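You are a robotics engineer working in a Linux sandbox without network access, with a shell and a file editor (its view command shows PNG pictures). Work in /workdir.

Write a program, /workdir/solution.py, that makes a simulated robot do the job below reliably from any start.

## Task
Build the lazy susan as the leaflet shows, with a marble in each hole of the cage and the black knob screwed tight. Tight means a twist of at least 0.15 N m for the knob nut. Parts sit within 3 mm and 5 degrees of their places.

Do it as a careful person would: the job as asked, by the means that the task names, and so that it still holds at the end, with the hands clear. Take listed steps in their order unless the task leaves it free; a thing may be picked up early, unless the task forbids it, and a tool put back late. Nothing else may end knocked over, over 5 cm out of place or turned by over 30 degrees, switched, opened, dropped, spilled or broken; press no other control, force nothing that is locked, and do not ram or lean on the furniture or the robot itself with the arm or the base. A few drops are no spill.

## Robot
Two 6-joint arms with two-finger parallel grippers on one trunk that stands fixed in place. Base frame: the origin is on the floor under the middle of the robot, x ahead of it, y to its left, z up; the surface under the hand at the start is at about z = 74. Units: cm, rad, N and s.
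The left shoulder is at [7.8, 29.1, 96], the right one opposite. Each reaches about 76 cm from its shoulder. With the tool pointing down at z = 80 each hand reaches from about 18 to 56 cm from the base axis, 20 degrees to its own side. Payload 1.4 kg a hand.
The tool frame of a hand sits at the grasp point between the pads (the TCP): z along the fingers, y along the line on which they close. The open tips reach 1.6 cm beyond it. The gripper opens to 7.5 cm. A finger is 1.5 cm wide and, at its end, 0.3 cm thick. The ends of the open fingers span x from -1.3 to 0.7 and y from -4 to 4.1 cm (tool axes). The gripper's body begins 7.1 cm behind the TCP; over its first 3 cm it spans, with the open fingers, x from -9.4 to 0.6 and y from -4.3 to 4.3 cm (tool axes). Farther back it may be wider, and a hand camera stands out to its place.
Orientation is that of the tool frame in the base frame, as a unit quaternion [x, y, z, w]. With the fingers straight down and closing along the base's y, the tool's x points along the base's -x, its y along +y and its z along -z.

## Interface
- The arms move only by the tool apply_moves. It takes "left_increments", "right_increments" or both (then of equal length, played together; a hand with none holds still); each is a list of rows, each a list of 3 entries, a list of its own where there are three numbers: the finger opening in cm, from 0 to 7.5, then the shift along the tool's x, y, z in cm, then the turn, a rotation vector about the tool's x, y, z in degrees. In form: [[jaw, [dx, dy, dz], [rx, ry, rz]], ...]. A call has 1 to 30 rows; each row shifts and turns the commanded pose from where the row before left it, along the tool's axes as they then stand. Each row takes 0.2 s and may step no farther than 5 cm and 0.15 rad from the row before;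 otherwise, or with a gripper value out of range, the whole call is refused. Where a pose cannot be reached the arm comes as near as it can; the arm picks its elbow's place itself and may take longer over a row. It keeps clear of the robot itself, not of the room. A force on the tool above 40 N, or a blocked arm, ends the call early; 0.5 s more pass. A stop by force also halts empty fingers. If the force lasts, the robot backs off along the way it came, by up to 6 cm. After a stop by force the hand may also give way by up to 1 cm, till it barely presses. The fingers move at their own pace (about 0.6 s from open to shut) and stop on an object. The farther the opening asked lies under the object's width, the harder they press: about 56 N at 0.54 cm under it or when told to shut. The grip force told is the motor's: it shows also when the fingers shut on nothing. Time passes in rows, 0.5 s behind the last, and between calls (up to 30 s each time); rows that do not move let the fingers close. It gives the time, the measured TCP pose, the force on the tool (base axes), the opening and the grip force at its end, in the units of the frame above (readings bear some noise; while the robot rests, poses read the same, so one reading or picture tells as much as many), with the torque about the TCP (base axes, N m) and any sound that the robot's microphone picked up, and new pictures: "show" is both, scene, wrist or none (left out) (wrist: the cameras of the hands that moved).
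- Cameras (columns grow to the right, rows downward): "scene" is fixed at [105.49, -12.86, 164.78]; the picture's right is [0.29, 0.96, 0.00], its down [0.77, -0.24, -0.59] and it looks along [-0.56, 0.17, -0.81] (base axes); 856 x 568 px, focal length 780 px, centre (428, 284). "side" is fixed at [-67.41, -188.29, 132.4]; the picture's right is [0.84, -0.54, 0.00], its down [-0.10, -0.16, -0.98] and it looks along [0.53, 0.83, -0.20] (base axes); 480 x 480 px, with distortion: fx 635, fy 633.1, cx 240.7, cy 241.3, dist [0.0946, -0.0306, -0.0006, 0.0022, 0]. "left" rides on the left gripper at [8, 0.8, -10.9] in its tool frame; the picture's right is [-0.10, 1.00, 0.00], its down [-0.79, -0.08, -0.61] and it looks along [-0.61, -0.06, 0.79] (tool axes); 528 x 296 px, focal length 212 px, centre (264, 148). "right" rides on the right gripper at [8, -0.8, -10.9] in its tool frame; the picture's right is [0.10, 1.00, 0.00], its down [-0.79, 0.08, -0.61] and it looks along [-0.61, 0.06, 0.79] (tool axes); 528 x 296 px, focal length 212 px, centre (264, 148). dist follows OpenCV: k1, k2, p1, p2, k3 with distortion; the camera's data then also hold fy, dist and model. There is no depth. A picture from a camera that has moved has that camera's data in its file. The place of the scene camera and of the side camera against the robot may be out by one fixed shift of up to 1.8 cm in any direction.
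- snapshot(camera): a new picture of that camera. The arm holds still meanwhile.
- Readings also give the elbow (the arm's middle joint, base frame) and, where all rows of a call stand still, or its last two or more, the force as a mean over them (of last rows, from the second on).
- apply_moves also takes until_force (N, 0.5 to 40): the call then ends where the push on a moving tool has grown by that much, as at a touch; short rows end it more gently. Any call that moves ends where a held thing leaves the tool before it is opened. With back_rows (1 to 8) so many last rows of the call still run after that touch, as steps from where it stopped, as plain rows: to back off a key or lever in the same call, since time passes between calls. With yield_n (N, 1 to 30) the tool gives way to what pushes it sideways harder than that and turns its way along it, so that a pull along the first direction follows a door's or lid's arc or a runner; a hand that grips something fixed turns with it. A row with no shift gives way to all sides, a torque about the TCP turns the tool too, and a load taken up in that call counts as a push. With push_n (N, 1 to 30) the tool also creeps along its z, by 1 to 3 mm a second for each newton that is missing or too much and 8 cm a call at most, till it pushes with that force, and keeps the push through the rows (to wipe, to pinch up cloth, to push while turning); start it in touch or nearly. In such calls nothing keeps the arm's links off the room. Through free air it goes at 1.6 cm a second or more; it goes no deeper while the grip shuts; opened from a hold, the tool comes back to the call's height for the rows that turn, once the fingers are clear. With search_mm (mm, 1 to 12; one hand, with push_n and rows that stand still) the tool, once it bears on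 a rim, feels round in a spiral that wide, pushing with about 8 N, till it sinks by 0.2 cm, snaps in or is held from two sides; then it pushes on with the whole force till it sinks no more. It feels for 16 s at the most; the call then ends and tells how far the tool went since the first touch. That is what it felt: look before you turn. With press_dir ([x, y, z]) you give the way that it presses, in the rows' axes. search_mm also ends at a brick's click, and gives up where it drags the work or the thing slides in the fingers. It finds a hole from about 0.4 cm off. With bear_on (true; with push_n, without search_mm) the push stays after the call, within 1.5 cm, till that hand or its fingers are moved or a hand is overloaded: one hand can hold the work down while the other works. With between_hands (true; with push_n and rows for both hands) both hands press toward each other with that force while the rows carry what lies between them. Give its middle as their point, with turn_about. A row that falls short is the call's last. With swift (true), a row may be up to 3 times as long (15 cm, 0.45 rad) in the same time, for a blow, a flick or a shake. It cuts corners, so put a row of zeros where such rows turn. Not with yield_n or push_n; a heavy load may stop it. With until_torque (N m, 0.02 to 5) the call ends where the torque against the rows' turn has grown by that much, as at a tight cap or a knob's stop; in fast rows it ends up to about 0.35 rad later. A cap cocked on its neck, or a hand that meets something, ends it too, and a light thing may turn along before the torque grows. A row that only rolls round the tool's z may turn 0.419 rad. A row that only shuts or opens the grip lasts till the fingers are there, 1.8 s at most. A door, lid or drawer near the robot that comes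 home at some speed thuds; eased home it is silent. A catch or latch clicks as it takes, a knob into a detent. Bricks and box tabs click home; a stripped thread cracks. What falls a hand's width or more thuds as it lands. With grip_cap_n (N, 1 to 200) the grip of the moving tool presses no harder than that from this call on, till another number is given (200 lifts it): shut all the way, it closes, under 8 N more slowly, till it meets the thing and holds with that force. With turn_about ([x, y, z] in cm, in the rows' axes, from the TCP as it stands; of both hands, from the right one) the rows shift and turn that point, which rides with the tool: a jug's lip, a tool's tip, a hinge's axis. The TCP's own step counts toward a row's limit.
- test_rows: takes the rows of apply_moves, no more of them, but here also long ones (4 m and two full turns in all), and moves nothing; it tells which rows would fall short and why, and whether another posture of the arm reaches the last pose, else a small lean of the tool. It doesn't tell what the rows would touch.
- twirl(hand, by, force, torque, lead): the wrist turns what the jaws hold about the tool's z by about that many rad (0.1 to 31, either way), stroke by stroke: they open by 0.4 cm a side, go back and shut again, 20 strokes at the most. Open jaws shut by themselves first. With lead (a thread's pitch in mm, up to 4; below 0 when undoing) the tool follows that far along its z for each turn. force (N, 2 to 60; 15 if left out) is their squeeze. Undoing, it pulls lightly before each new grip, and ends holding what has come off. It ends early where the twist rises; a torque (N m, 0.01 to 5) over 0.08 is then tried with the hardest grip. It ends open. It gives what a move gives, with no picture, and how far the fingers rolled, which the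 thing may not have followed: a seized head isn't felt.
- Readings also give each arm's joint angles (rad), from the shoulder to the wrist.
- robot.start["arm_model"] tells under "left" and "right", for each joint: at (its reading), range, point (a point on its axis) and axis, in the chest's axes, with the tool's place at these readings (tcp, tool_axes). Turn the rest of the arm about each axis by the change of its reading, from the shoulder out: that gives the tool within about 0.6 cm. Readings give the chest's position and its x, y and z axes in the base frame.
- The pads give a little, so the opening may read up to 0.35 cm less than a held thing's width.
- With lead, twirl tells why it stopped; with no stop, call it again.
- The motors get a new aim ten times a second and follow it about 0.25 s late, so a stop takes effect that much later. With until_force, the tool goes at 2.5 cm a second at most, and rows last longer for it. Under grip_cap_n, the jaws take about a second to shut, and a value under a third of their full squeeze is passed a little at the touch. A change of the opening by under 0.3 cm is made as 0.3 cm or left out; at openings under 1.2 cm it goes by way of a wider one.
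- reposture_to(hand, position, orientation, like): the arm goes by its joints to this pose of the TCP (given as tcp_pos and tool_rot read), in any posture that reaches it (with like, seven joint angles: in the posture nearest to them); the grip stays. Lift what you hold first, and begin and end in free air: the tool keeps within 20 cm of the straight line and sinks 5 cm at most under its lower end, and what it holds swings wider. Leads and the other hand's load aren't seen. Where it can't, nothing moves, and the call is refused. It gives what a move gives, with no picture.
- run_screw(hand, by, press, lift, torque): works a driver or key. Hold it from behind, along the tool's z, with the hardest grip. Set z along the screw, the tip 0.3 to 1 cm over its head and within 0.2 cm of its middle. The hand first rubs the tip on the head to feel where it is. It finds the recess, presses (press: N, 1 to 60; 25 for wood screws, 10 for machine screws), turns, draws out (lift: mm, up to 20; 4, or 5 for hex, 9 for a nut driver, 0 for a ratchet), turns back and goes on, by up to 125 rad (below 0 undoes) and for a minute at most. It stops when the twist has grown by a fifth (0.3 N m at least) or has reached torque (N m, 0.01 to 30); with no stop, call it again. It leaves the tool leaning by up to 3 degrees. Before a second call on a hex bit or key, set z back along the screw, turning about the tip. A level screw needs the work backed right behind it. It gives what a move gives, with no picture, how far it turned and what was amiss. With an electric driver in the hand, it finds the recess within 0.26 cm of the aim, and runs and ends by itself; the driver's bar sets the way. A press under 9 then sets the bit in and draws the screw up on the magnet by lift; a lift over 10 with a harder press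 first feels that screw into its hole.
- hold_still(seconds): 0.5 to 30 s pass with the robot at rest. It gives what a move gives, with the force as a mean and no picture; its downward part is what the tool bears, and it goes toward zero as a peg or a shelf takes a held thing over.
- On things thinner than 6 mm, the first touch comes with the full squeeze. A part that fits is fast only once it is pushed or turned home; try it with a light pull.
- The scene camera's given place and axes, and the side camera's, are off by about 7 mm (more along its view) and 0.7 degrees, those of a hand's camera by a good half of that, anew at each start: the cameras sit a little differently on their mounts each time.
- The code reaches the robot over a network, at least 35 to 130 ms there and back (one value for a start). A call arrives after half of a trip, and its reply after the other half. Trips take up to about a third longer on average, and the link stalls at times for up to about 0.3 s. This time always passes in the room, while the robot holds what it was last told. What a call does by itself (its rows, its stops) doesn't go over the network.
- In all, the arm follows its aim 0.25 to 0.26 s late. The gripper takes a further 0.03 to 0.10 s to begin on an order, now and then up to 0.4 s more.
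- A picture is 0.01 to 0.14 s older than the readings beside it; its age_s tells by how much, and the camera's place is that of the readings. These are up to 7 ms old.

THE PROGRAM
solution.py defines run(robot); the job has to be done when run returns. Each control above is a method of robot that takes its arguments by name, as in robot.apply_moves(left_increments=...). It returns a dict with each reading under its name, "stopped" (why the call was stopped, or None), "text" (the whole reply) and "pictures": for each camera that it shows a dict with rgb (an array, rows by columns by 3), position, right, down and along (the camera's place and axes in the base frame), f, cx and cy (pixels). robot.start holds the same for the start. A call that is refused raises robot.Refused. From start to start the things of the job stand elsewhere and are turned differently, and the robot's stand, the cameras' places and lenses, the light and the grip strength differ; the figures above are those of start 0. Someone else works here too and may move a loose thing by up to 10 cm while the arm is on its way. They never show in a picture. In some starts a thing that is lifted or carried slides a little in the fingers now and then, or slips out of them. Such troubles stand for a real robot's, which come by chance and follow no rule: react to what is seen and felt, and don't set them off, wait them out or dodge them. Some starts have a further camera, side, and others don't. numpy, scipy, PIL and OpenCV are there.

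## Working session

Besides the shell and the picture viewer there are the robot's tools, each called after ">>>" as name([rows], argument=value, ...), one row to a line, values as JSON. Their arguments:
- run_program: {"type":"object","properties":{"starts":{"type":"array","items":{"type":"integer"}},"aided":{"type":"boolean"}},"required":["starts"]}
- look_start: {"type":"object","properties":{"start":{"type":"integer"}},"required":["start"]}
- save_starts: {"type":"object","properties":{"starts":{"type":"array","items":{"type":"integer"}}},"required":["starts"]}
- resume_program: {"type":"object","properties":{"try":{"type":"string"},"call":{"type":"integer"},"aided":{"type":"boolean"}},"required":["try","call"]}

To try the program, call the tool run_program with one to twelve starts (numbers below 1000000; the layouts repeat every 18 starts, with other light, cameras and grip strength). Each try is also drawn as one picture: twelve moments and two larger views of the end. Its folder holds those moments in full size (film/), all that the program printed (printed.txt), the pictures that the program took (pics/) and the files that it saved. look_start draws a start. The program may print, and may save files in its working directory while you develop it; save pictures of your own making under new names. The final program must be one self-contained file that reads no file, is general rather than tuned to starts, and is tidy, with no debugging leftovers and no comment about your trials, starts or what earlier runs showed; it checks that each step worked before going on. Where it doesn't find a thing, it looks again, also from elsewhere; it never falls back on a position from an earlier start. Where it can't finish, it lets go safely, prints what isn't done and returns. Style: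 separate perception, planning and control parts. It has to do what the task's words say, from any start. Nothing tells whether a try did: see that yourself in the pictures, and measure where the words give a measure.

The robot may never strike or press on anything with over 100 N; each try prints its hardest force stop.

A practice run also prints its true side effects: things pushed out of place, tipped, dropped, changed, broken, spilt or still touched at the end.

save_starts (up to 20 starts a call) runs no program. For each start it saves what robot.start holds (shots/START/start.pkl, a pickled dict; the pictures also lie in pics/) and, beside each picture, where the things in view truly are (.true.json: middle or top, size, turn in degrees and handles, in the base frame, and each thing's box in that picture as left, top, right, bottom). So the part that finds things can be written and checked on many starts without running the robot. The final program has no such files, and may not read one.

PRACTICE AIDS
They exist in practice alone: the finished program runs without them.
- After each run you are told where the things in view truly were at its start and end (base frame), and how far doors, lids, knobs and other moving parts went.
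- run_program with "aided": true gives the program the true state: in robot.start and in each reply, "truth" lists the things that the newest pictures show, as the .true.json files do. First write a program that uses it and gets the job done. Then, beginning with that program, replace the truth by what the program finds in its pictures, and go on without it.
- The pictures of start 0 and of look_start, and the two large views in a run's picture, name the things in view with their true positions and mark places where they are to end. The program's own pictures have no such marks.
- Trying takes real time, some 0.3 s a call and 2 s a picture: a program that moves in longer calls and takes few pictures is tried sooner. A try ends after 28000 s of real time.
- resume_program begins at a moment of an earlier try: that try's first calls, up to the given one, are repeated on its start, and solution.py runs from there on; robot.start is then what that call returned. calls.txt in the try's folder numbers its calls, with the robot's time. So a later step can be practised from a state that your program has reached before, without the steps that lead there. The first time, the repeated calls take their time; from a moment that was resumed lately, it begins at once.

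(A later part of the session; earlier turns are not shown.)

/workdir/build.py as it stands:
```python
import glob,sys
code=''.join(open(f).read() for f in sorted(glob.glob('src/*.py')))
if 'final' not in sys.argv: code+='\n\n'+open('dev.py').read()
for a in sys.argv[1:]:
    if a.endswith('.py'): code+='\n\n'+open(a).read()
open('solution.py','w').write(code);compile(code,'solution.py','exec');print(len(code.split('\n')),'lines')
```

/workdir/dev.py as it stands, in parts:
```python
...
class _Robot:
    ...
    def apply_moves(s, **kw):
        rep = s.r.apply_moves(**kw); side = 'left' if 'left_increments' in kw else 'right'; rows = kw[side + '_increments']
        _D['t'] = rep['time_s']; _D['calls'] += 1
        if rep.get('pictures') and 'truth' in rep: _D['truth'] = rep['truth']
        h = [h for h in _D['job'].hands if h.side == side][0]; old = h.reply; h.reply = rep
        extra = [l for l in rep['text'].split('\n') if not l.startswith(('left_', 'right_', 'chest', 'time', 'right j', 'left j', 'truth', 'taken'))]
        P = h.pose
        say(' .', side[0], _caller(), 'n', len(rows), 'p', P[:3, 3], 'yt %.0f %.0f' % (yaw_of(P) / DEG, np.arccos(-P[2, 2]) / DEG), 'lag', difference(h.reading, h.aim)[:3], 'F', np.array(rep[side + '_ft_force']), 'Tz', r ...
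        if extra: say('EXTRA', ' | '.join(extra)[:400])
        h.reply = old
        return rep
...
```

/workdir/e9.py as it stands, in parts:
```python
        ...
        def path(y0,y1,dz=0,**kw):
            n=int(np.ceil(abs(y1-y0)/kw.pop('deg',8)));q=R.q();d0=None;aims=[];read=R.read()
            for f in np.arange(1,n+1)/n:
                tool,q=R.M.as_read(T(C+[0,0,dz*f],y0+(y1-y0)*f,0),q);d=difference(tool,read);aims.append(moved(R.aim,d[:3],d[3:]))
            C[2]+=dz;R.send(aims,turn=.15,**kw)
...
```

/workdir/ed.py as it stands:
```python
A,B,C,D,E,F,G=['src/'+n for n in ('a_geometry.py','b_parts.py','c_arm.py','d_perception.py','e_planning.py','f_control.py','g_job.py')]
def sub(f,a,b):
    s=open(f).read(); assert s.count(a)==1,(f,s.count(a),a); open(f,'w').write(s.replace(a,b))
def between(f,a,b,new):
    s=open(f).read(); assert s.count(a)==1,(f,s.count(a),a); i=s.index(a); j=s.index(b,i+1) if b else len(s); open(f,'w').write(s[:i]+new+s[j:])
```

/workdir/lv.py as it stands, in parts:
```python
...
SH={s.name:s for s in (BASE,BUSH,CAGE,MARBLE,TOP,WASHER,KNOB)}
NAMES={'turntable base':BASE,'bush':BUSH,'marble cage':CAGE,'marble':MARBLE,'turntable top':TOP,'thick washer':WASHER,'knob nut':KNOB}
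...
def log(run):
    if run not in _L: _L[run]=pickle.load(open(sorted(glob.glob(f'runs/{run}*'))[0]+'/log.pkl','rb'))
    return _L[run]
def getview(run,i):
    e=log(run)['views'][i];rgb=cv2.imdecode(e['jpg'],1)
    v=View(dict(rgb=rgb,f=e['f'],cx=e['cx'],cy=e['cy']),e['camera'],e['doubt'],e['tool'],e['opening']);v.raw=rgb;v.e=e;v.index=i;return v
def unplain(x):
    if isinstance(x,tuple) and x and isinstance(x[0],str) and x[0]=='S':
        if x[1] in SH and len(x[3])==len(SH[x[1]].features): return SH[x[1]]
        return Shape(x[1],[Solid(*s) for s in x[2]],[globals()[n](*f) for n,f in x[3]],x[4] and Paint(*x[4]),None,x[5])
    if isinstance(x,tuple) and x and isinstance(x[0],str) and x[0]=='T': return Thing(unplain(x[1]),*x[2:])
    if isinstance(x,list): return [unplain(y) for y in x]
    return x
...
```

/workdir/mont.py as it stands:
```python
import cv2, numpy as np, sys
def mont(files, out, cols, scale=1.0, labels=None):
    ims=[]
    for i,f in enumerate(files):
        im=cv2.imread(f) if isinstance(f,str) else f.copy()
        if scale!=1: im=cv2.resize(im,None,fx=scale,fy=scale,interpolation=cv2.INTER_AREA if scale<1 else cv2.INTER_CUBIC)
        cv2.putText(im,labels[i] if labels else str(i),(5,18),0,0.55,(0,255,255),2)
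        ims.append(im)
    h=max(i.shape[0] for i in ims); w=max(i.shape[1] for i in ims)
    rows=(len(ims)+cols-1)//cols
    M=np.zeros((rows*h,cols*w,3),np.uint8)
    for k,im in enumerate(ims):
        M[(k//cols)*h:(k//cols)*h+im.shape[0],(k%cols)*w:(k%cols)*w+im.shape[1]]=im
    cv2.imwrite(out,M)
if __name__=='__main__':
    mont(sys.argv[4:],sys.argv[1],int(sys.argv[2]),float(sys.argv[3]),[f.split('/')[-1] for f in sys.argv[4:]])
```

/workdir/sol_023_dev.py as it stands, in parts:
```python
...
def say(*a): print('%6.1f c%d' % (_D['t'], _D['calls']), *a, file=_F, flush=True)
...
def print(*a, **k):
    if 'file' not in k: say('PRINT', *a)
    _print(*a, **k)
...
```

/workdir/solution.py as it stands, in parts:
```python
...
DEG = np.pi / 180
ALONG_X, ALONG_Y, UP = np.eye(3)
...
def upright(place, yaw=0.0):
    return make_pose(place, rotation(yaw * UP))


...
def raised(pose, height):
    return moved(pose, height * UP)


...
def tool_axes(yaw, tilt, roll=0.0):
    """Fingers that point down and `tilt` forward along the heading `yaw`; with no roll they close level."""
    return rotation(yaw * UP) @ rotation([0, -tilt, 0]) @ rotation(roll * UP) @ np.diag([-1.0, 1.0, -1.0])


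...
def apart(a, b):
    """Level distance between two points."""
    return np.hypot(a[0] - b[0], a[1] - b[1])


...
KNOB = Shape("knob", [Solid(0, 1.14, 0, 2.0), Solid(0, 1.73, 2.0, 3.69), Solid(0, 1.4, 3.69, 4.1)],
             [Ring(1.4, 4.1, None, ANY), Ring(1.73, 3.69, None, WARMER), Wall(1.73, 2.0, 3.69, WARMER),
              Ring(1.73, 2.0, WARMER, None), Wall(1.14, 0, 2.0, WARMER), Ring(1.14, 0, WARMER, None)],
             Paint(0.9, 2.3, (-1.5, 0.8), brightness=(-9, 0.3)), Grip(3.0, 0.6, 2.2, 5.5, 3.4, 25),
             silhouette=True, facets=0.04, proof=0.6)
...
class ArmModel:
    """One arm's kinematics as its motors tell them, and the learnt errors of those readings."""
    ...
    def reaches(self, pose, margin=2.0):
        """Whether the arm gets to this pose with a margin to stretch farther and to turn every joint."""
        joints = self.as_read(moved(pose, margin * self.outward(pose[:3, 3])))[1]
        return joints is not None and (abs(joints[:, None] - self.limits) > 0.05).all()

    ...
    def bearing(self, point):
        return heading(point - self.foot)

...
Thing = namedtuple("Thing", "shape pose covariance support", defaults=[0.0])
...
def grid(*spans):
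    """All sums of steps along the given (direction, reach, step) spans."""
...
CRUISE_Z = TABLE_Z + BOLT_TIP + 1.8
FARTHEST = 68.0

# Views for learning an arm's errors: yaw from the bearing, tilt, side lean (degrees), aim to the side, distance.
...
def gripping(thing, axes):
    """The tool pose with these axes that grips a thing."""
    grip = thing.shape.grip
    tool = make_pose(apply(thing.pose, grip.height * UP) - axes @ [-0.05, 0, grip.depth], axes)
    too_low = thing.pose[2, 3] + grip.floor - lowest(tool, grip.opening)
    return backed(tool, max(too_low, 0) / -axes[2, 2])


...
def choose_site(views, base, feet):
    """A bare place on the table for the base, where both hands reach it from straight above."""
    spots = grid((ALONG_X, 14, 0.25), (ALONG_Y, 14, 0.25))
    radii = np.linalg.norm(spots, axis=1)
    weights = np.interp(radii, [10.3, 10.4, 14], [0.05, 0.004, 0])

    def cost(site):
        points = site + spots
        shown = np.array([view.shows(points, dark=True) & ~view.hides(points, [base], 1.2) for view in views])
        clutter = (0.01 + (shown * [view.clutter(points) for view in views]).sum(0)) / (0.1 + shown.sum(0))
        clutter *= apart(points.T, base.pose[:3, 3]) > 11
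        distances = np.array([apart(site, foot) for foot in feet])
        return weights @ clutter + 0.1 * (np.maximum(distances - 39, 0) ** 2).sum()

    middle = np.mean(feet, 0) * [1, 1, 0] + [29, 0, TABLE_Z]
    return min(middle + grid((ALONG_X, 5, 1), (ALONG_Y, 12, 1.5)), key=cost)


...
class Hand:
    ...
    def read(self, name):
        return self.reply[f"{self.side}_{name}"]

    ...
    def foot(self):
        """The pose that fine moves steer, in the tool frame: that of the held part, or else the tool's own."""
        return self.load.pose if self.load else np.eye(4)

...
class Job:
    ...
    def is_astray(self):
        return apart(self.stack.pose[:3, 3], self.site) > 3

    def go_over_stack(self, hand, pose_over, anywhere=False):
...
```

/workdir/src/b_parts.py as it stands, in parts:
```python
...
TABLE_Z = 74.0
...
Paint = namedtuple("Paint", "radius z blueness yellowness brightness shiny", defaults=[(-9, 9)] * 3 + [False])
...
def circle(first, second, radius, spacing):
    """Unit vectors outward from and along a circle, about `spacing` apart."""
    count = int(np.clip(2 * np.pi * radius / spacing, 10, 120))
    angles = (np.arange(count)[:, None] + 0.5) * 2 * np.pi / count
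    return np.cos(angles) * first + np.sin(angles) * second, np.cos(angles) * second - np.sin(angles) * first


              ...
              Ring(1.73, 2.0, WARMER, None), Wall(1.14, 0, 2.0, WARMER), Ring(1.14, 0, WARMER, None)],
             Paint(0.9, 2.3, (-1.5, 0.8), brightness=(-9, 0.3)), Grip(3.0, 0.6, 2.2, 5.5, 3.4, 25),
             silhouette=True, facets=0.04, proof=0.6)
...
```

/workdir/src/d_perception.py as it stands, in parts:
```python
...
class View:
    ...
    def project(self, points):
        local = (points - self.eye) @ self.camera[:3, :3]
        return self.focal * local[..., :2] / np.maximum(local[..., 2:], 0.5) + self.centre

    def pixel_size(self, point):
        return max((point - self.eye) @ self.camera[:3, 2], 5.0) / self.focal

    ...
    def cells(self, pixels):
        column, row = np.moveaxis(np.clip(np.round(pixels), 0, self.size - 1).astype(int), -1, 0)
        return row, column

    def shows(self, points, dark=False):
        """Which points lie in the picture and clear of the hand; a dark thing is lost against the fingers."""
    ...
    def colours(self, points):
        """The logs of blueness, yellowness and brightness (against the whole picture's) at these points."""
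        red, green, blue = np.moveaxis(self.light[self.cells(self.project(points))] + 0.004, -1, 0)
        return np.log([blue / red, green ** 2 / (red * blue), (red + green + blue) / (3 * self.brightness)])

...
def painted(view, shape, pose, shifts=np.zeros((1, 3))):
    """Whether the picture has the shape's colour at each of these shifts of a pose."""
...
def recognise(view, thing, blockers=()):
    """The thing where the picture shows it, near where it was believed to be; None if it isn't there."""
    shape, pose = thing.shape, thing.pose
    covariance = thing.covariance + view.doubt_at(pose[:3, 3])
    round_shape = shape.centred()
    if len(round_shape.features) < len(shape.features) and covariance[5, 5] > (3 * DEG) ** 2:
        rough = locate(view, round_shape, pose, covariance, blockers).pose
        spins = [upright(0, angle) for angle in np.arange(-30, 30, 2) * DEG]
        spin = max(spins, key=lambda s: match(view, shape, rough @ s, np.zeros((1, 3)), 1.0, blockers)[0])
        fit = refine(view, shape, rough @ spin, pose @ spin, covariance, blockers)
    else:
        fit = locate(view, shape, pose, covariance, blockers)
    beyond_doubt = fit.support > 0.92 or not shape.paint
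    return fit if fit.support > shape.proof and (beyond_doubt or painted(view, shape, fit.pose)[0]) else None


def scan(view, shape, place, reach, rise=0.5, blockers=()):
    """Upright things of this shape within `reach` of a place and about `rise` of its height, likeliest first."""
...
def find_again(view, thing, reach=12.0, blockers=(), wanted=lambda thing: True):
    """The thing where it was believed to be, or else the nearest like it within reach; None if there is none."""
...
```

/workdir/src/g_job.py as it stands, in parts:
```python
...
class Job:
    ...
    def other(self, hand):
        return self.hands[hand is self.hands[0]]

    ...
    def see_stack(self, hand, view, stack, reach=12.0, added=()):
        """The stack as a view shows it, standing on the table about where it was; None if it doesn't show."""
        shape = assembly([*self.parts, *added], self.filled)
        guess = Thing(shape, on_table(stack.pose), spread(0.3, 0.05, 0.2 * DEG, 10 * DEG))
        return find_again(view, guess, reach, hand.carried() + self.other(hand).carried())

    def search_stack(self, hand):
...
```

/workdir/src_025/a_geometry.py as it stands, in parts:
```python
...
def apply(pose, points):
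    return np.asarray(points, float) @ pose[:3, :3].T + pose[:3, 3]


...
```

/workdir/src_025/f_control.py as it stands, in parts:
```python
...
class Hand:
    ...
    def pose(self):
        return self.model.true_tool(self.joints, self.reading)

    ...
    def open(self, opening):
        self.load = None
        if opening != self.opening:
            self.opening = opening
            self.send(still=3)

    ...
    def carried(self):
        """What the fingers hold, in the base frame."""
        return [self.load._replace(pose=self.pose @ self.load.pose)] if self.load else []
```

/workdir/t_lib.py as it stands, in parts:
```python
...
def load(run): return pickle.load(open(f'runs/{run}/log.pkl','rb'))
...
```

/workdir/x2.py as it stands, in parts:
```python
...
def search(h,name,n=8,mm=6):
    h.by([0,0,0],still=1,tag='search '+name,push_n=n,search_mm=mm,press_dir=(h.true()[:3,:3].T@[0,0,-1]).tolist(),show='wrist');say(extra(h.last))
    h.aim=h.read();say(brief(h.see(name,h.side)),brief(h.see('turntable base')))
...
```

```bash
cd /workdir && python - <<'EOF'
from ed import *
sub(G,"""        return find_again(view, guess, reach, hand.carried() + self.other(hand).carried())
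""","""        return find_again(view, guess, reach, hand.carried() + self.other(hand).carried(),
                          lambda found: abs(found.pose[2, 3] - TABLE_Z) < 1.2)
""")
EOF
python build.py final; python - <<'EOF'
import re,glob,numpy as np
z=[]
for f in sorted(glob.glob('/workdir/runs/02[3456]*/say.txt')):
    for l in open(f):
        m=re.search(r'FIT \d+ (find_again|recognise) stack \[(.*?)\] sup ([\d.]+)',l)
        if m: z.append((float(m[2].split()[2]),float(m[3])))
z=np.array(z);print(len(z),np.percentile(z[:,0],[0,1,50,99,100]),np.percentile(z[:,1],[0,1,5,50]))
EOF
for a in "0" "4 slip:cage" "7 move:2:-4:7" "9 move:1:5:-6" "11 move:9:3:8" "13 slip:top" "2 slip:marble" "5 slip:washer"; do echo "== $a"; python mock.py $a 2>&1 | tail -5; done
```

```text
1703 lines
1485 [73.74 73.83 73.99 74.25 74.29] [0.59 0.63 0.76 0.86]
== 0
The lazy susan is built.
t 980 calls 671 on: ['bu', 'ca', 'ma', 'ma', 'ma', 'ma', 'ma', 'ma', 'to', 'wa', 'kn'] base [30.02  0.05 74.  ] turn 2330
== 4 slip:cage
  [slip] cage [ 59.01 -28.    74.  ]
Trying again: the cage slipped out of the fingers.
The lazy susan is built.
t 1041 calls 706 on: ['bu', 'ca', 'ma', 'ma', 'ma', 'ma', 'ma', 'ma', 'to', 'wa', 'kn'] base [32.01  0.01 74.  ] turn 2330
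== 7 move:2:-4:7
  [moved] [26.01  7.02 74.  ]
Trying again: the cage has turned since its marbles were counted.
The lazy susan is built.
t 1062 calls 727 on: ['bu', 'ca', 'ma', 'ma', 'ma', 'ma', 'ma', 'ma', 'to', 'wa', 'kn'] base [30.02 -0.09 74.  ] turn 2330
== 9 move:1:5:-6
  [moved] [35.03 -7.52 74.  ]
Trying again: the stack has been moved.
The lazy susan is built.
t 1076 calls 729 on: ['bu', 'ca', 'ma', 'ma', 'ma', 'ma', 'ma', 'ma', 'to', 'wa', 'kn'] base [30.05 -1.49 74.  ] turn 2330
== 11 move:9:3:8
  [moved] [35.01  9.49 74.  ]
The lazy susan is built.
t 1071 calls 739 on: ['bu', 'ca', 'ma', 'ma', 'ma', 'ma', 'ma', 'ma', 'to', 'wa', 'kn'] base [31.96  1.46 74.  ] turn 2330
== 13 slip:top
Trying again: a pose is out of the right arm's reach.
Trying again: a pose is out of the right arm's reach.
Trying again: a pose is out of the right arm's reach.
Stopped: 5 attempts weren't enough. Not done: the knob screwed tight.
t 813 calls 598 on: ['bu', 'ca', 'ma', 'ma', 'ma', 'ma', 'ma', 'ma', 'to', 'wa'] base [30.01 12.04 74.  ] turn 0
== 2 slip:marble
  [slip] marble [ 31.31 -19.09  74.  ]
Trying again: the marble slipped out of the fingers.
The lazy susan is built.
t 1015 calls 693 on: ['bu', 'ca', 'ma', 'ma', 'ma', 'ma', 'ma', 'ma', 'to', 'wa', 'kn'] base [32.04 -1.51 74.  ] turn 2330
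== 5 slip:washer
  [slip] washer [ 55.03 -45.01  74.  ]
Trying again: the washer slipped out of the fingers.
The lazy susan is built.
t 1052 calls 708 on: ['bu', 'ca', 'ma', 'ma', 'ma', 'ma', 'ma', 'ma', 'to', 'wa', 'kn'] base [ 29.99 -12.02  74.  ] turn 2330
```

```bash
cd /workdir && python - <<'EOF'
import re,glob,numpy as np
out={}
for f in sorted(glob.glob('/workdir/runs/02[13456]*/say.txt')):
    P=[l for l in open(f) if 'find_again stack' in l]
    if not P: continue
    m=re.search(r'stack \[(.*?)\]',P[0]);p=np.array(m[1].split(),float)
    s=int(f.split('start')[1].split('/')[0])
    out.setdefault(s%18,[]).append('%.1f,%.1f(%.0f)'%(p[0],p[1],max(np.hypot(p[0]-6,p[1]-30),np.hypot(p[0]-6,p[1]+30))))
for k in sorted(out): print(k,*out[k])
EOF
cat > reach_knob.py <<'EOF'
import pickle
exec(open('solution.py').read())
start=pickle.load(open('shots/0/start.pkl','rb'))
for side in ('right','left'):
    M=ArmModel(start,side,np.eye(4));print(side,M.foot)
    for d in range(36,50):
        p=M.foot*[1,1,0]+[24,-np.sign(M.foot[1])*np.sqrt(d*d-24*24),0]
        r=[]
        for sw in (56,36,0,-36,-72):
            knob=Thing(KNOB,upright(p+(74+9.15)*UP),None)
            t=gripping(knob,tool_axes(M.bearing(p)+sw*DEG,0))
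            r.append(int(M.reaches(t,0))+int(M.reaches(raised(t,4),0)))
        print(d,r,end='; ')
    print()
EOF
python reach_knob.py
```

```text
0 31.3,-0.4(40) 30.1,-0.1(39)
1 30.3,-5.5(43) 30.2,-5.4(43)
2 31.2,0.5(40) 31.0,0.5(39) 30.2,2.0(40)
3 31.0,-0.3(39) 31.1,-0.5(39)
4 30.3,-1.1(39) 30.3,-1.2(40)
5 30.1,-0.6(39) 30.2,2.1(40)
6 30.3,1.5(40) 30.6,1.6(40)
7 31.6,-0.6(40) 37.3,-1.9(45) 30.2,-2.1(40)
8 30.0,-0.1(38) 30.1,1.1(39)
9 30.0,-1.2(39) 27.6,-7.6(43)
10 25.7,-2.1(38)
11 29.8,1.7(40) 30.0,0.3(39)
12 35.2,3.8(45) 29.9,0.7(39)
13 30.1,-2.0(40) 30.1,-2.2(40) 30.2,1.9(40)
14 30.4,-2.7(41) 30.2,-2.7(41)
15 30.4,-1.1(40)
16 31.4,-0.4(40)
17 30.2,0.4(39)
right [  6.   -29.99  91.93]
36 [2, 2, 2, 2, 2]; 37 [2, 2, 2, 2, 2]; 38 [2, 2, 2, 2, 2]; 39 [2, 2, 2, 2, 2]; 40 [2, 2, 2, 2, 2]; 41 [2, 2, 2, 2, 2]; 42 [2, 2, 2, 2, 2]; 43 [2, 2, 2, 2, 2]; 44 [2, 2, 2, 2, 2]; 45 [2, 2, 1, 2, 2]; 46 [2, 1, 1, 1, 2]; 47 [1, 1, 0, 1, 2]; 48 [1, 0, 0, 0, 1]; 49 [0, 0, 0, 0, 1]; 
left [ 6.   30.01 91.93]
36 [2, 2, 2, 2, 2]; 37 [2, 2, 2, 2, 2]; 38 [2, 2, 2, 2, 2]; 39 [2, 2, 2, 2, 2]; 40 [2, 2, 2, 2, 2]; 41 [2, 2, 2, 2, 2]; 42 [2, 2, 2, 2, 2]; 43 [2, 2, 2, 2, 2]; 44 [2, 2, 2, 2, 2]; 45 [2, 2, 1, 2, 2]; 46 [2, 1, 1, 1, 2]; 47 [1, 1, 0, 1, 2]; 48 [1, 0, 0, 0, 1]; 49 [0, 0, 0, 0, 1]; 
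```

```bash
cd /workdir && python - <<'EOF'
from ed import *
sub(E,"""FARTHEST = 68.0
""","""# From an arm's foot: as far as it picks things up, and as far as it works from straight above.
FARTHEST, FARTHEST_WORK = 68.0, 44.5
""")
sub(E,"""    return min(middle + grid((ALONG_X, 5, 1), (ALONG_Y, 12, 1.5)), key=cost)
""","""    sites = middle + grid((ALONG_X, 5, 1), (ALONG_Y, 12, 1.5))
    return min((site for site in sites if max(apart(site, foot) for foot in feet) < FARTHEST_WORK - 1), key=cost)
""")
sub(G,"""        return apart(self.stack.pose[:3, 3], self.site) > 3
""","""        place = self.stack.pose[:3, 3]
        return apart(place, self.site) > 3 or any(apart(place, hand.model.foot) > FARTHEST_WORK for hand in self.hands)
""")
EOF
python build.py final; awk 'length>120' solution.py; for a in "13 slip:top" "5 slip:washer" "1 move:3:3:-2"; do echo "== $a"; python mock.py $a 2>&1 | tail -5; done; python build.py; sed -i "s/if extra: say('EXTRA'/extra = [l for l in extra if not l.startswith('stops so far')]\n        if extra: say('EXTRA'/" dev.py; python build.py; HOOKS=1 python mock.py 3 | tail -2; rm -f say.txt log.pkl
```

```text
1706 lines
== 13 slip:top
  [slip] top [52.02 29.   74.  ]
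Trying again: the top slipped out of the fingers.
The lazy susan is built.
t 1042 calls 707 on: ['bu', 'ca', 'ma', 'ma', 'ma', 'ma', 'ma', 'ma', 'to', 'wa', 'kn'] base [30.01  6.03 74.  ] turn 2330
== 5 slip:washer
  [slip] washer [ 55.03 -45.01  74.  ]
Trying again: the washer slipped out of the fingers.
The lazy susan is built.
t 1061 calls 711 on: ['bu', 'ca', 'ma', 'ma', 'ma', 'ma', 'ma', 'ma', 'to', 'wa', 'kn'] base [30.   -6.03 74.  ] turn 2330
== 1 move:3:3:-2
  [moved] [38.01 -0.53 74.  ]
The lazy susan is built.
t 1047 calls 703 on: ['bu', 'ca', 'ma', 'ma', 'ma', 'ma', 'ma', 'ma', 'to', 'wa', 'kn'] base [34.9   1.45 74.  ] turn 2330
1779 lines
1780 lines
The lazy susan is built.
t 982 calls 674 on: ['bu', 'ca', 'ma', 'ma', 'ma', 'ma', 'ma', 'ma', 'to', 'wa', 'kn'] base [30.01  1.55 74.  ] turn 2330<string>:1732: RuntimeWarning: invalid value encountered in arccos
```

```bash
cd /workdir && cat > sc.py <<'EOF'
"""re-run logged survey scans; list finds that the old run didn't have"""
from lv import *
import os
from multiprocessing import Pool
def one(run):
    L=log(run);out=[];t0=time.process_time();n0=0
    for j,n,a,k,r in L['fits']:
        if n!='scan' or not L['views'][j]['tag'].startswith('survey') or a[0][1] in('marble','washer'): continue
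        a=unplain(a);k={q:unplain(x) for q,x in k.items() if x is not None};v=getview(run,j);old=unplain(r)
        new=scan(v,*a,**k);n0+=1
        for x in new:
            if x.support>0.66 and not any(apart(x.pose[:3,3],o.pose[:3,3])<1.5 for o in old):
                nm={s.name:k for k,s in NAMES.items()}[x.shape.name];ts=[t for t in (v.e['truth'] or []) if t['name']==nm]
                out.append('%s v%d NEW %s %s %.2f %s'%(run,j,x.shape.name,x.pose[:3,3],x.support,'d %.1f'%min(apart(x.pose[:3,3],t['centre']) for t in ts) if ts else 'no truth'))
        for o in old:
            if o.support>0.7 and not any(apart(x.pose[:3,3],o.pose[:3,3])<1.5 for x in new): out.append('%s v%d LOST %s %s %.2f'%(run,j,o.shape.name,o.pose[:3,3],o.support))
    return out+['%s %d scans %.0fs'%(run,n0,time.process_time()-t0)]
if __name__=='__main__':
    runs=[os.path.basename(d) for p in sys.argv[1:] for d in sorted(glob.glob(f'runs/{p}*'))]
    for o in Pool(2).map(one,runs):
        for l in o: print(l)
EOF
time python sc.py 024 026_start2028 026_start2021 023_start12 023_start18
```

```text
024_start1009 36 scans 35s
024_start1010 v36 NEW knob [ 24.92 -28.56  75.87] 0.76 d 4.4
024_start1010 v36 NEW knob [29.44 -0.88 74.69] 0.74 d 32.2
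024_start1010 v37 NEW knob [29.67 -0.72 74.58] 0.86 d 32.4
024_start1010 v40 NEW cage [ 63.05 -29.25  74.42] 1.00 d 1.3
024_start1010 v40 NEW knob [ 63.75 -46.    74.62] 0.70 d 40.2
024_start1010 v42 NEW bush [78.13 -3.63 74.67] 0.66 d 40.4
024_start1010 v42 NEW knob [83.77 -1.74 74.4 ] 0.75 d 65.9
024_start1010 v43 NEW knob [27.73  0.07 74.63] 0.91 d 33.0
024_start1010 52 scans 39s
024_start1011 v37 NEW knob [ 42.67 -29.46  75.81] 0.88 d 2.3
024_start1011 v40 NEW knob [ 40.72 -33.13  74.52] 0.68 d 3.5
024_start1011 36 scans 32s
024_start1012 4 scans 7s
024_start1013 v1 NEW base [54.94 -2.34 71.48] 1.00 d 5.1
024_start1013 v37 NEW knob [58.37 46.36 74.4 ] 0.68 d 92.0
024_start1013 v39 NEW knob [81.93 65.31 73.89] 0.69 d 119.3
024_start1013 36 scans 29s
024_start1014 v36 NEW knob [32.02  3.85 74.32] 1.00 d 46.3
024_start1014 v36 NEW knob [39.79 20.29 74.51] 0.74 d 62.7
024_start1014 v40 NEW bush [ 51.3  -39.72  73.63] 0.79 d 14.5
024_start1014 v40 NEW knob [ 60.57 -41.34  74.78] 0.79 d 24.5
024_start1014 v41 NEW knob [ 59.52 -41.74  74.15] 0.74 d 23.4
024_start1014 v41 NEW knob [ 94.88 -12.67  73.93] 0.73 d 65.8
024_start1014 v43 NEW knob [ 35.77 -42.03  74.21] 1.00 d 0.4
024_start1014 36 scans 32s
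024_start1015 v36 NEW knob [33.43  2.68 74.63] 1.00 d 37.1
024_start1015 v36 NEW knob [28.1   0.19 74.34] 0.66 d 37.0
024_start1015 v37 NEW knob [ 75.87 -10.56  74.73] 0.76 d 37.1
024_start1015 v40 NEW knob [35.88 -7.89 74.3 ] 0.68 d 26.3
024_start1015 v43 NEW knob [28.31 -0.12 74.36] 1.00 d 36.6
024_start1015 36 scans 37s
024_start1016 v36 NEW knob [29.43 -0.92 74.43] 0.69 d 35.8
024_start1016 36 scans 34s
024_start1017 v40 NEW knob [ 41.87 -45.62  74.77] 0.74 d 3.2
024_start1017 36 scans 31s
024_start1018 v41 NEW knob [ 66.57 -46.9   74.58] 0.74 d 15.8
024_start1018 v41 NEW knob [ 62.63 -46.72  74.93] 0.70 d 11.9
024_start1018 v42 NEW knob [ 48.54 -57.17  74.55] 0.66 d 13.4
024_start1018 v43 NEW bush [ 65.26 -41.94  74.94] 0.93 d 0.2
024_start1018 v43 NEW knob [83.58 -2.78 74.32] 0.73 d 52.5
024_start1018 36 scans 34s
026_start2028 v37 NEW bush [93.93 39.26 74.45] 0.75 no truth
026_start2028 v37 NEW cage [ 62.29 -25.9   74.16] 1.00 no truth
026_start2028 v37 NEW knob [ 39.17 -33.54  75.4 ] 0.73 no truth
026_start2028 v39 LOST bush [42.98 42.22 74.44] 0.72
026_start2028 v42 NEW knob [ 94.69 -49.61  74.16] 0.76 no truth
026_start2028 52 scans 31s
026_start2021 v1 NEW base [54.89 -1.83 71.14] 1.00 no truth
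026_start2021 v36 NEW bush [51.87 14.5  73.67] 0.71 no truth
026_start2021 v36 NEW knob [51.77 15.33 74.52] 0.71 no truth
026_start2021 v38 NEW knob [71.28  8.66 74.82] 0.73 no truth
026_start2021 36 scans 28s
023_start12 v37 NEW knob [ 39.08 -33.93  75.52] 0.97 d 2.5
023_start12 v40 LOST bush [ 49.52 -40.09  73.04] 0.71
023_start12 v42 NEW top [55.88 31.25 74.7 ] 0.94 d 0.8
023_start12 v43 NEW cage [ 62.19 -25.52  74.79] 0.96 d 0.6
023_start12 36 scans 33s
023_start18 v36 NEW knob [33.02  3.06 74.6 ] 0.91 d 41.1
023_start18 v40 NEW knob [ 41.54 -36.64  75.37] 1.00 d 2.6
023_start18 36 scans 33s
real	3m52.751s
user	7m7.925s
sys	0m6.129s
```

```bash
cd /workdir && cat > wb.py <<'EOF'
from lv import *
import os
from multiprocessing import Pool
def one(run):
    L=log(run);out=[]
    for j,n,a,k,r in L['fits']:
        r=unplain(r)
        if n=='scan' or not r or r.shape.name not in SH or r.support<0.8: continue
        v=getview(run,j);sh=SH[r.shape.name];pose=v.tool@r.pose if n=='measure_load' else r.pose
        p=sh.paint;pts=apply(pose,p.radius*circle(ALONG_X,ALONG_Y,1,.5)[0]+p.z*UP);s=v.shows(pts)
        if s.sum()<4: continue
        c=v.colours(pts)[:,s];m=cv2.erode(v.fingers,np.ones((11,11),np.uint8))>0
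        f=np.median(v.light[m],0);f2=np.median(v.light[(v.fingers|v.rack)==0],0)
        top=np.median(v.light[v.cells(v.project(pts[s]))].max(1))
        out.append((sh.name,v.e['side'],np.median(c[0]),np.log(f[2]/f[0]),f.mean(),np.log(f2[2]/f2[0]),top,n))
    return run,out
if __name__=='__main__':
    runs=[os.path.basename(d) for p in sys.argv[1:] for d in sorted(glob.glob(f'runs/{p}*'))]
    res=Pool(2).map(one,runs);pickle.dump(res,open('wb.pkl','wb'))
EOF
python wb.py 021 023 024 026; python - <<'EOF'
import pickle,numpy as np
res=pickle.load(open('/workdir/wb.pkl','rb'))
for n in ['base','bush','cage','marble','top','washer','knob']:
    a=np.array([x[2:7] for r,o in res for x in o if x[0]==n and x[6]<0.9 and x[7]!='measure_load'])
    if len(a)<5: continue
    k=np.polyfit(a[:,1],a[:,0],1)
    print(n,len(a),'sd %.2f'%a[:,0].std(),'sd after fingers %.2f'%(a[:,0]-a[:,1]).std(),'slope %.2f resid %.2f'%(k[0],(a[:,0]-np.polyval(k,a[:,1])).std()),'range',np.percentile(a[:,0],[0,50,100]).round(2),'rel',np.percentile(a[:,0]-a[:,1],[0,1,50,99,100]).round(2))
for r,o in res[-12:]:
    print(r,[(s,np.round(np.percentile([x[3] for x in o if x[1]==s],[5,50,95]),2).tolist(),round(float(np.median([x[4] for x in o if x[1]==s])),3)) for s in ('left','right')])
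EOF
```

```text
base 714 sd 0.18 sd after fingers 0.29 slope 0.22 resid 0.17 range [-0.85 -0.22  0.13] rel [-0.22 -0.16  0.34  1.19  1.28]
bush 117 sd 0.23 sd after fingers 0.22 slope 0.53 resid 0.19 range [-1.03 -0.35  0.12] rel [-0.1   0.1   0.57  0.93  0.99]
cage 103 sd 0.17 sd after fingers 0.21 slope 0.37 resid 0.14 range [-0.64 -0.18  0.05] rel [0.17 0.17 0.51 1.13 1.15]
marble 446 sd 0.28 sd after fingers 0.26 slope 0.61 resid 0.24 range [0.97 1.72 2.67] rel [1.95 2.09 2.63 3.21 3.38]
top 108 sd 0.18 sd after fingers 0.27 slope 0.22 resid 0.17 range [-1.91 -1.5  -1.  ] rel [-1.41 -1.41 -0.94 -0.37 -0.36]
washer 52 sd 0.85 sd after fingers 0.87 slope 0.38 resid 0.85 range [-3.18 -2.87 -0.39] rel [-2.65 -2.64 -2.01  0.12  0.12]
knob 111 sd 0.17 sd after fingers 0.22 slope 0.32 resid 0.15 range [-0.64 -0.3   0.05] rel [0.11 0.12 0.37 1.02 1.05]
026_start2016 [('left', [-1.09, -0.65, -0.6], 0.043), ('right', [-1.41, -1.03, -0.8], 0.014)]
026_start2017 [('left', [-0.55, -0.31, -0.2], 0.04), ('right', [-1.05, -0.62, -0.36], 0.015)]
026_start2018 [('left', [-0.65, -0.14, -0.07], 0.087), ('right', [-0.85, -0.45, -0.27], 0.019)]
026_start2019 [('left', [-0.93, -0.65, -0.51], 0.043), ('right', [-1.19, -0.92, -0.76], 0.021)]
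026_start2020 [('left', [-0.81, -0.28, -0.17], 0.049), ('right', [-1.16, -0.73, -0.5], 0.021)]
026_start2021 [('left', [-1.05, -0.61, -0.57], 0.054), ('right', [-1.29, -1.0, -0.73], 0.02)]
026_start2022 [('left', [-0.94, -0.42, -0.31], 0.041), ('right', [-1.01, -0.7, -0.49], 0.015)]
026_start2023 [('left', [-0.64, -0.26, -0.12], 0.036), ('right', [-1.23, -0.87, -0.62], 0.019)]
026_start2027 [('left', [-0.9, -0.48, -0.39], 0.025), ('right', [-1.07, -0.68, -0.45], 0.021)]
026_start2028 [('left', [-1.01, -0.72, -0.6], 0.032), ('right', [-1.58, -1.22, -1.04], 0.014)]
026_start2029 [('left', [-0.62, -0.12, -0.04], 0.044), ('right', [-0.87, -0.41, -0.21], 0.015)]
026_start2030 [('left', [-1.31, -0.95, -0.85], 0.036), ('right', [-1.36, -0.97, -0.7], 0.017)]
```

```bash
cd /workdir && python - <<'EOF'
from ed import *
sub(B,"Paint(0.9, 2.3, (-1.5, 0.8), brightness=(-9, 0.3))","Paint(0.9, 2.3, (-1.15, 0.7), brightness=(-9, 0.2))")
sub(D,"""    beyond_doubt = fit.support > 0.92 or not shape.paint
    return fit if fit.support > shape.proof and (beyond_doubt or painted(view, shape, fit.pose)[0]) else None
""","""    if fit.support > 0.92 and shape.radius > 12 * view.pixel_size(fit.pose[:3, 3]):
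        return fit
    return fit if fit.support > shape.proof and (not shape.paint or painted(view, shape, fit.pose)[0]) else None
""")
sub(D,'''    """The thing where the picture shows it, near where it was believed to be; None if it isn't there."""
''','''    """The thing where the picture shows it, near where it was believed to be; None if it isn't there.

    Its colour has to be right too, unless it is large in the picture and nearly all its edges fit.
    """
''')
EOF
python build.py; time python sc.py 026_start2028 026_start2021 026_start2016 026_start2030 025_start1010 025_start1015
```

```text
1784 lines
026_start2028 v37 NEW bush [93.93 39.26 74.45] 0.75 no truth
026_start2028 v37 NEW cage [ 62.29 -25.9   74.16] 1.00 no truth
026_start2028 v39 LOST bush [42.98 42.22 74.44] 0.72
026_start2028 v42 NEW knob [ 93.78 -49.16  74.59] 0.76 no truth
026_start2028 52 scans 30s
026_start2021 v1 NEW base [54.89 -1.83 71.14] 1.00 no truth
026_start2021 v36 NEW bush [51.87 14.5  73.67] 0.71 no truth
026_start2021 36 scans 28s
026_start2016 v42 NEW knob [ 91.68 -48.46  74.62] 0.87 no truth
026_start2016 v42 NEW knob [ 88.59 -46.93  76.17] 0.82 no truth
026_start2016 v42 NEW knob [ 94.   -49.62  73.43] 0.80 no truth
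026_start2016 36 scans 28s
026_start2030 v40 NEW knob [ 49.25 -45.68  74.49] 1.00 no truth
026_start2030 v43 NEW knob [ 49.01 -45.3   74.52] 1.00 no truth
026_start2030 36 scans 28s
025_start1010 36 scans 30s
025_start1015 v36 NEW cage [39.3  -1.55 74.61] 0.84 d 29.2
025_start1015 36 scans 33s
real	1m33.125s
user	2m56.346s
sys	0m3.001s
```

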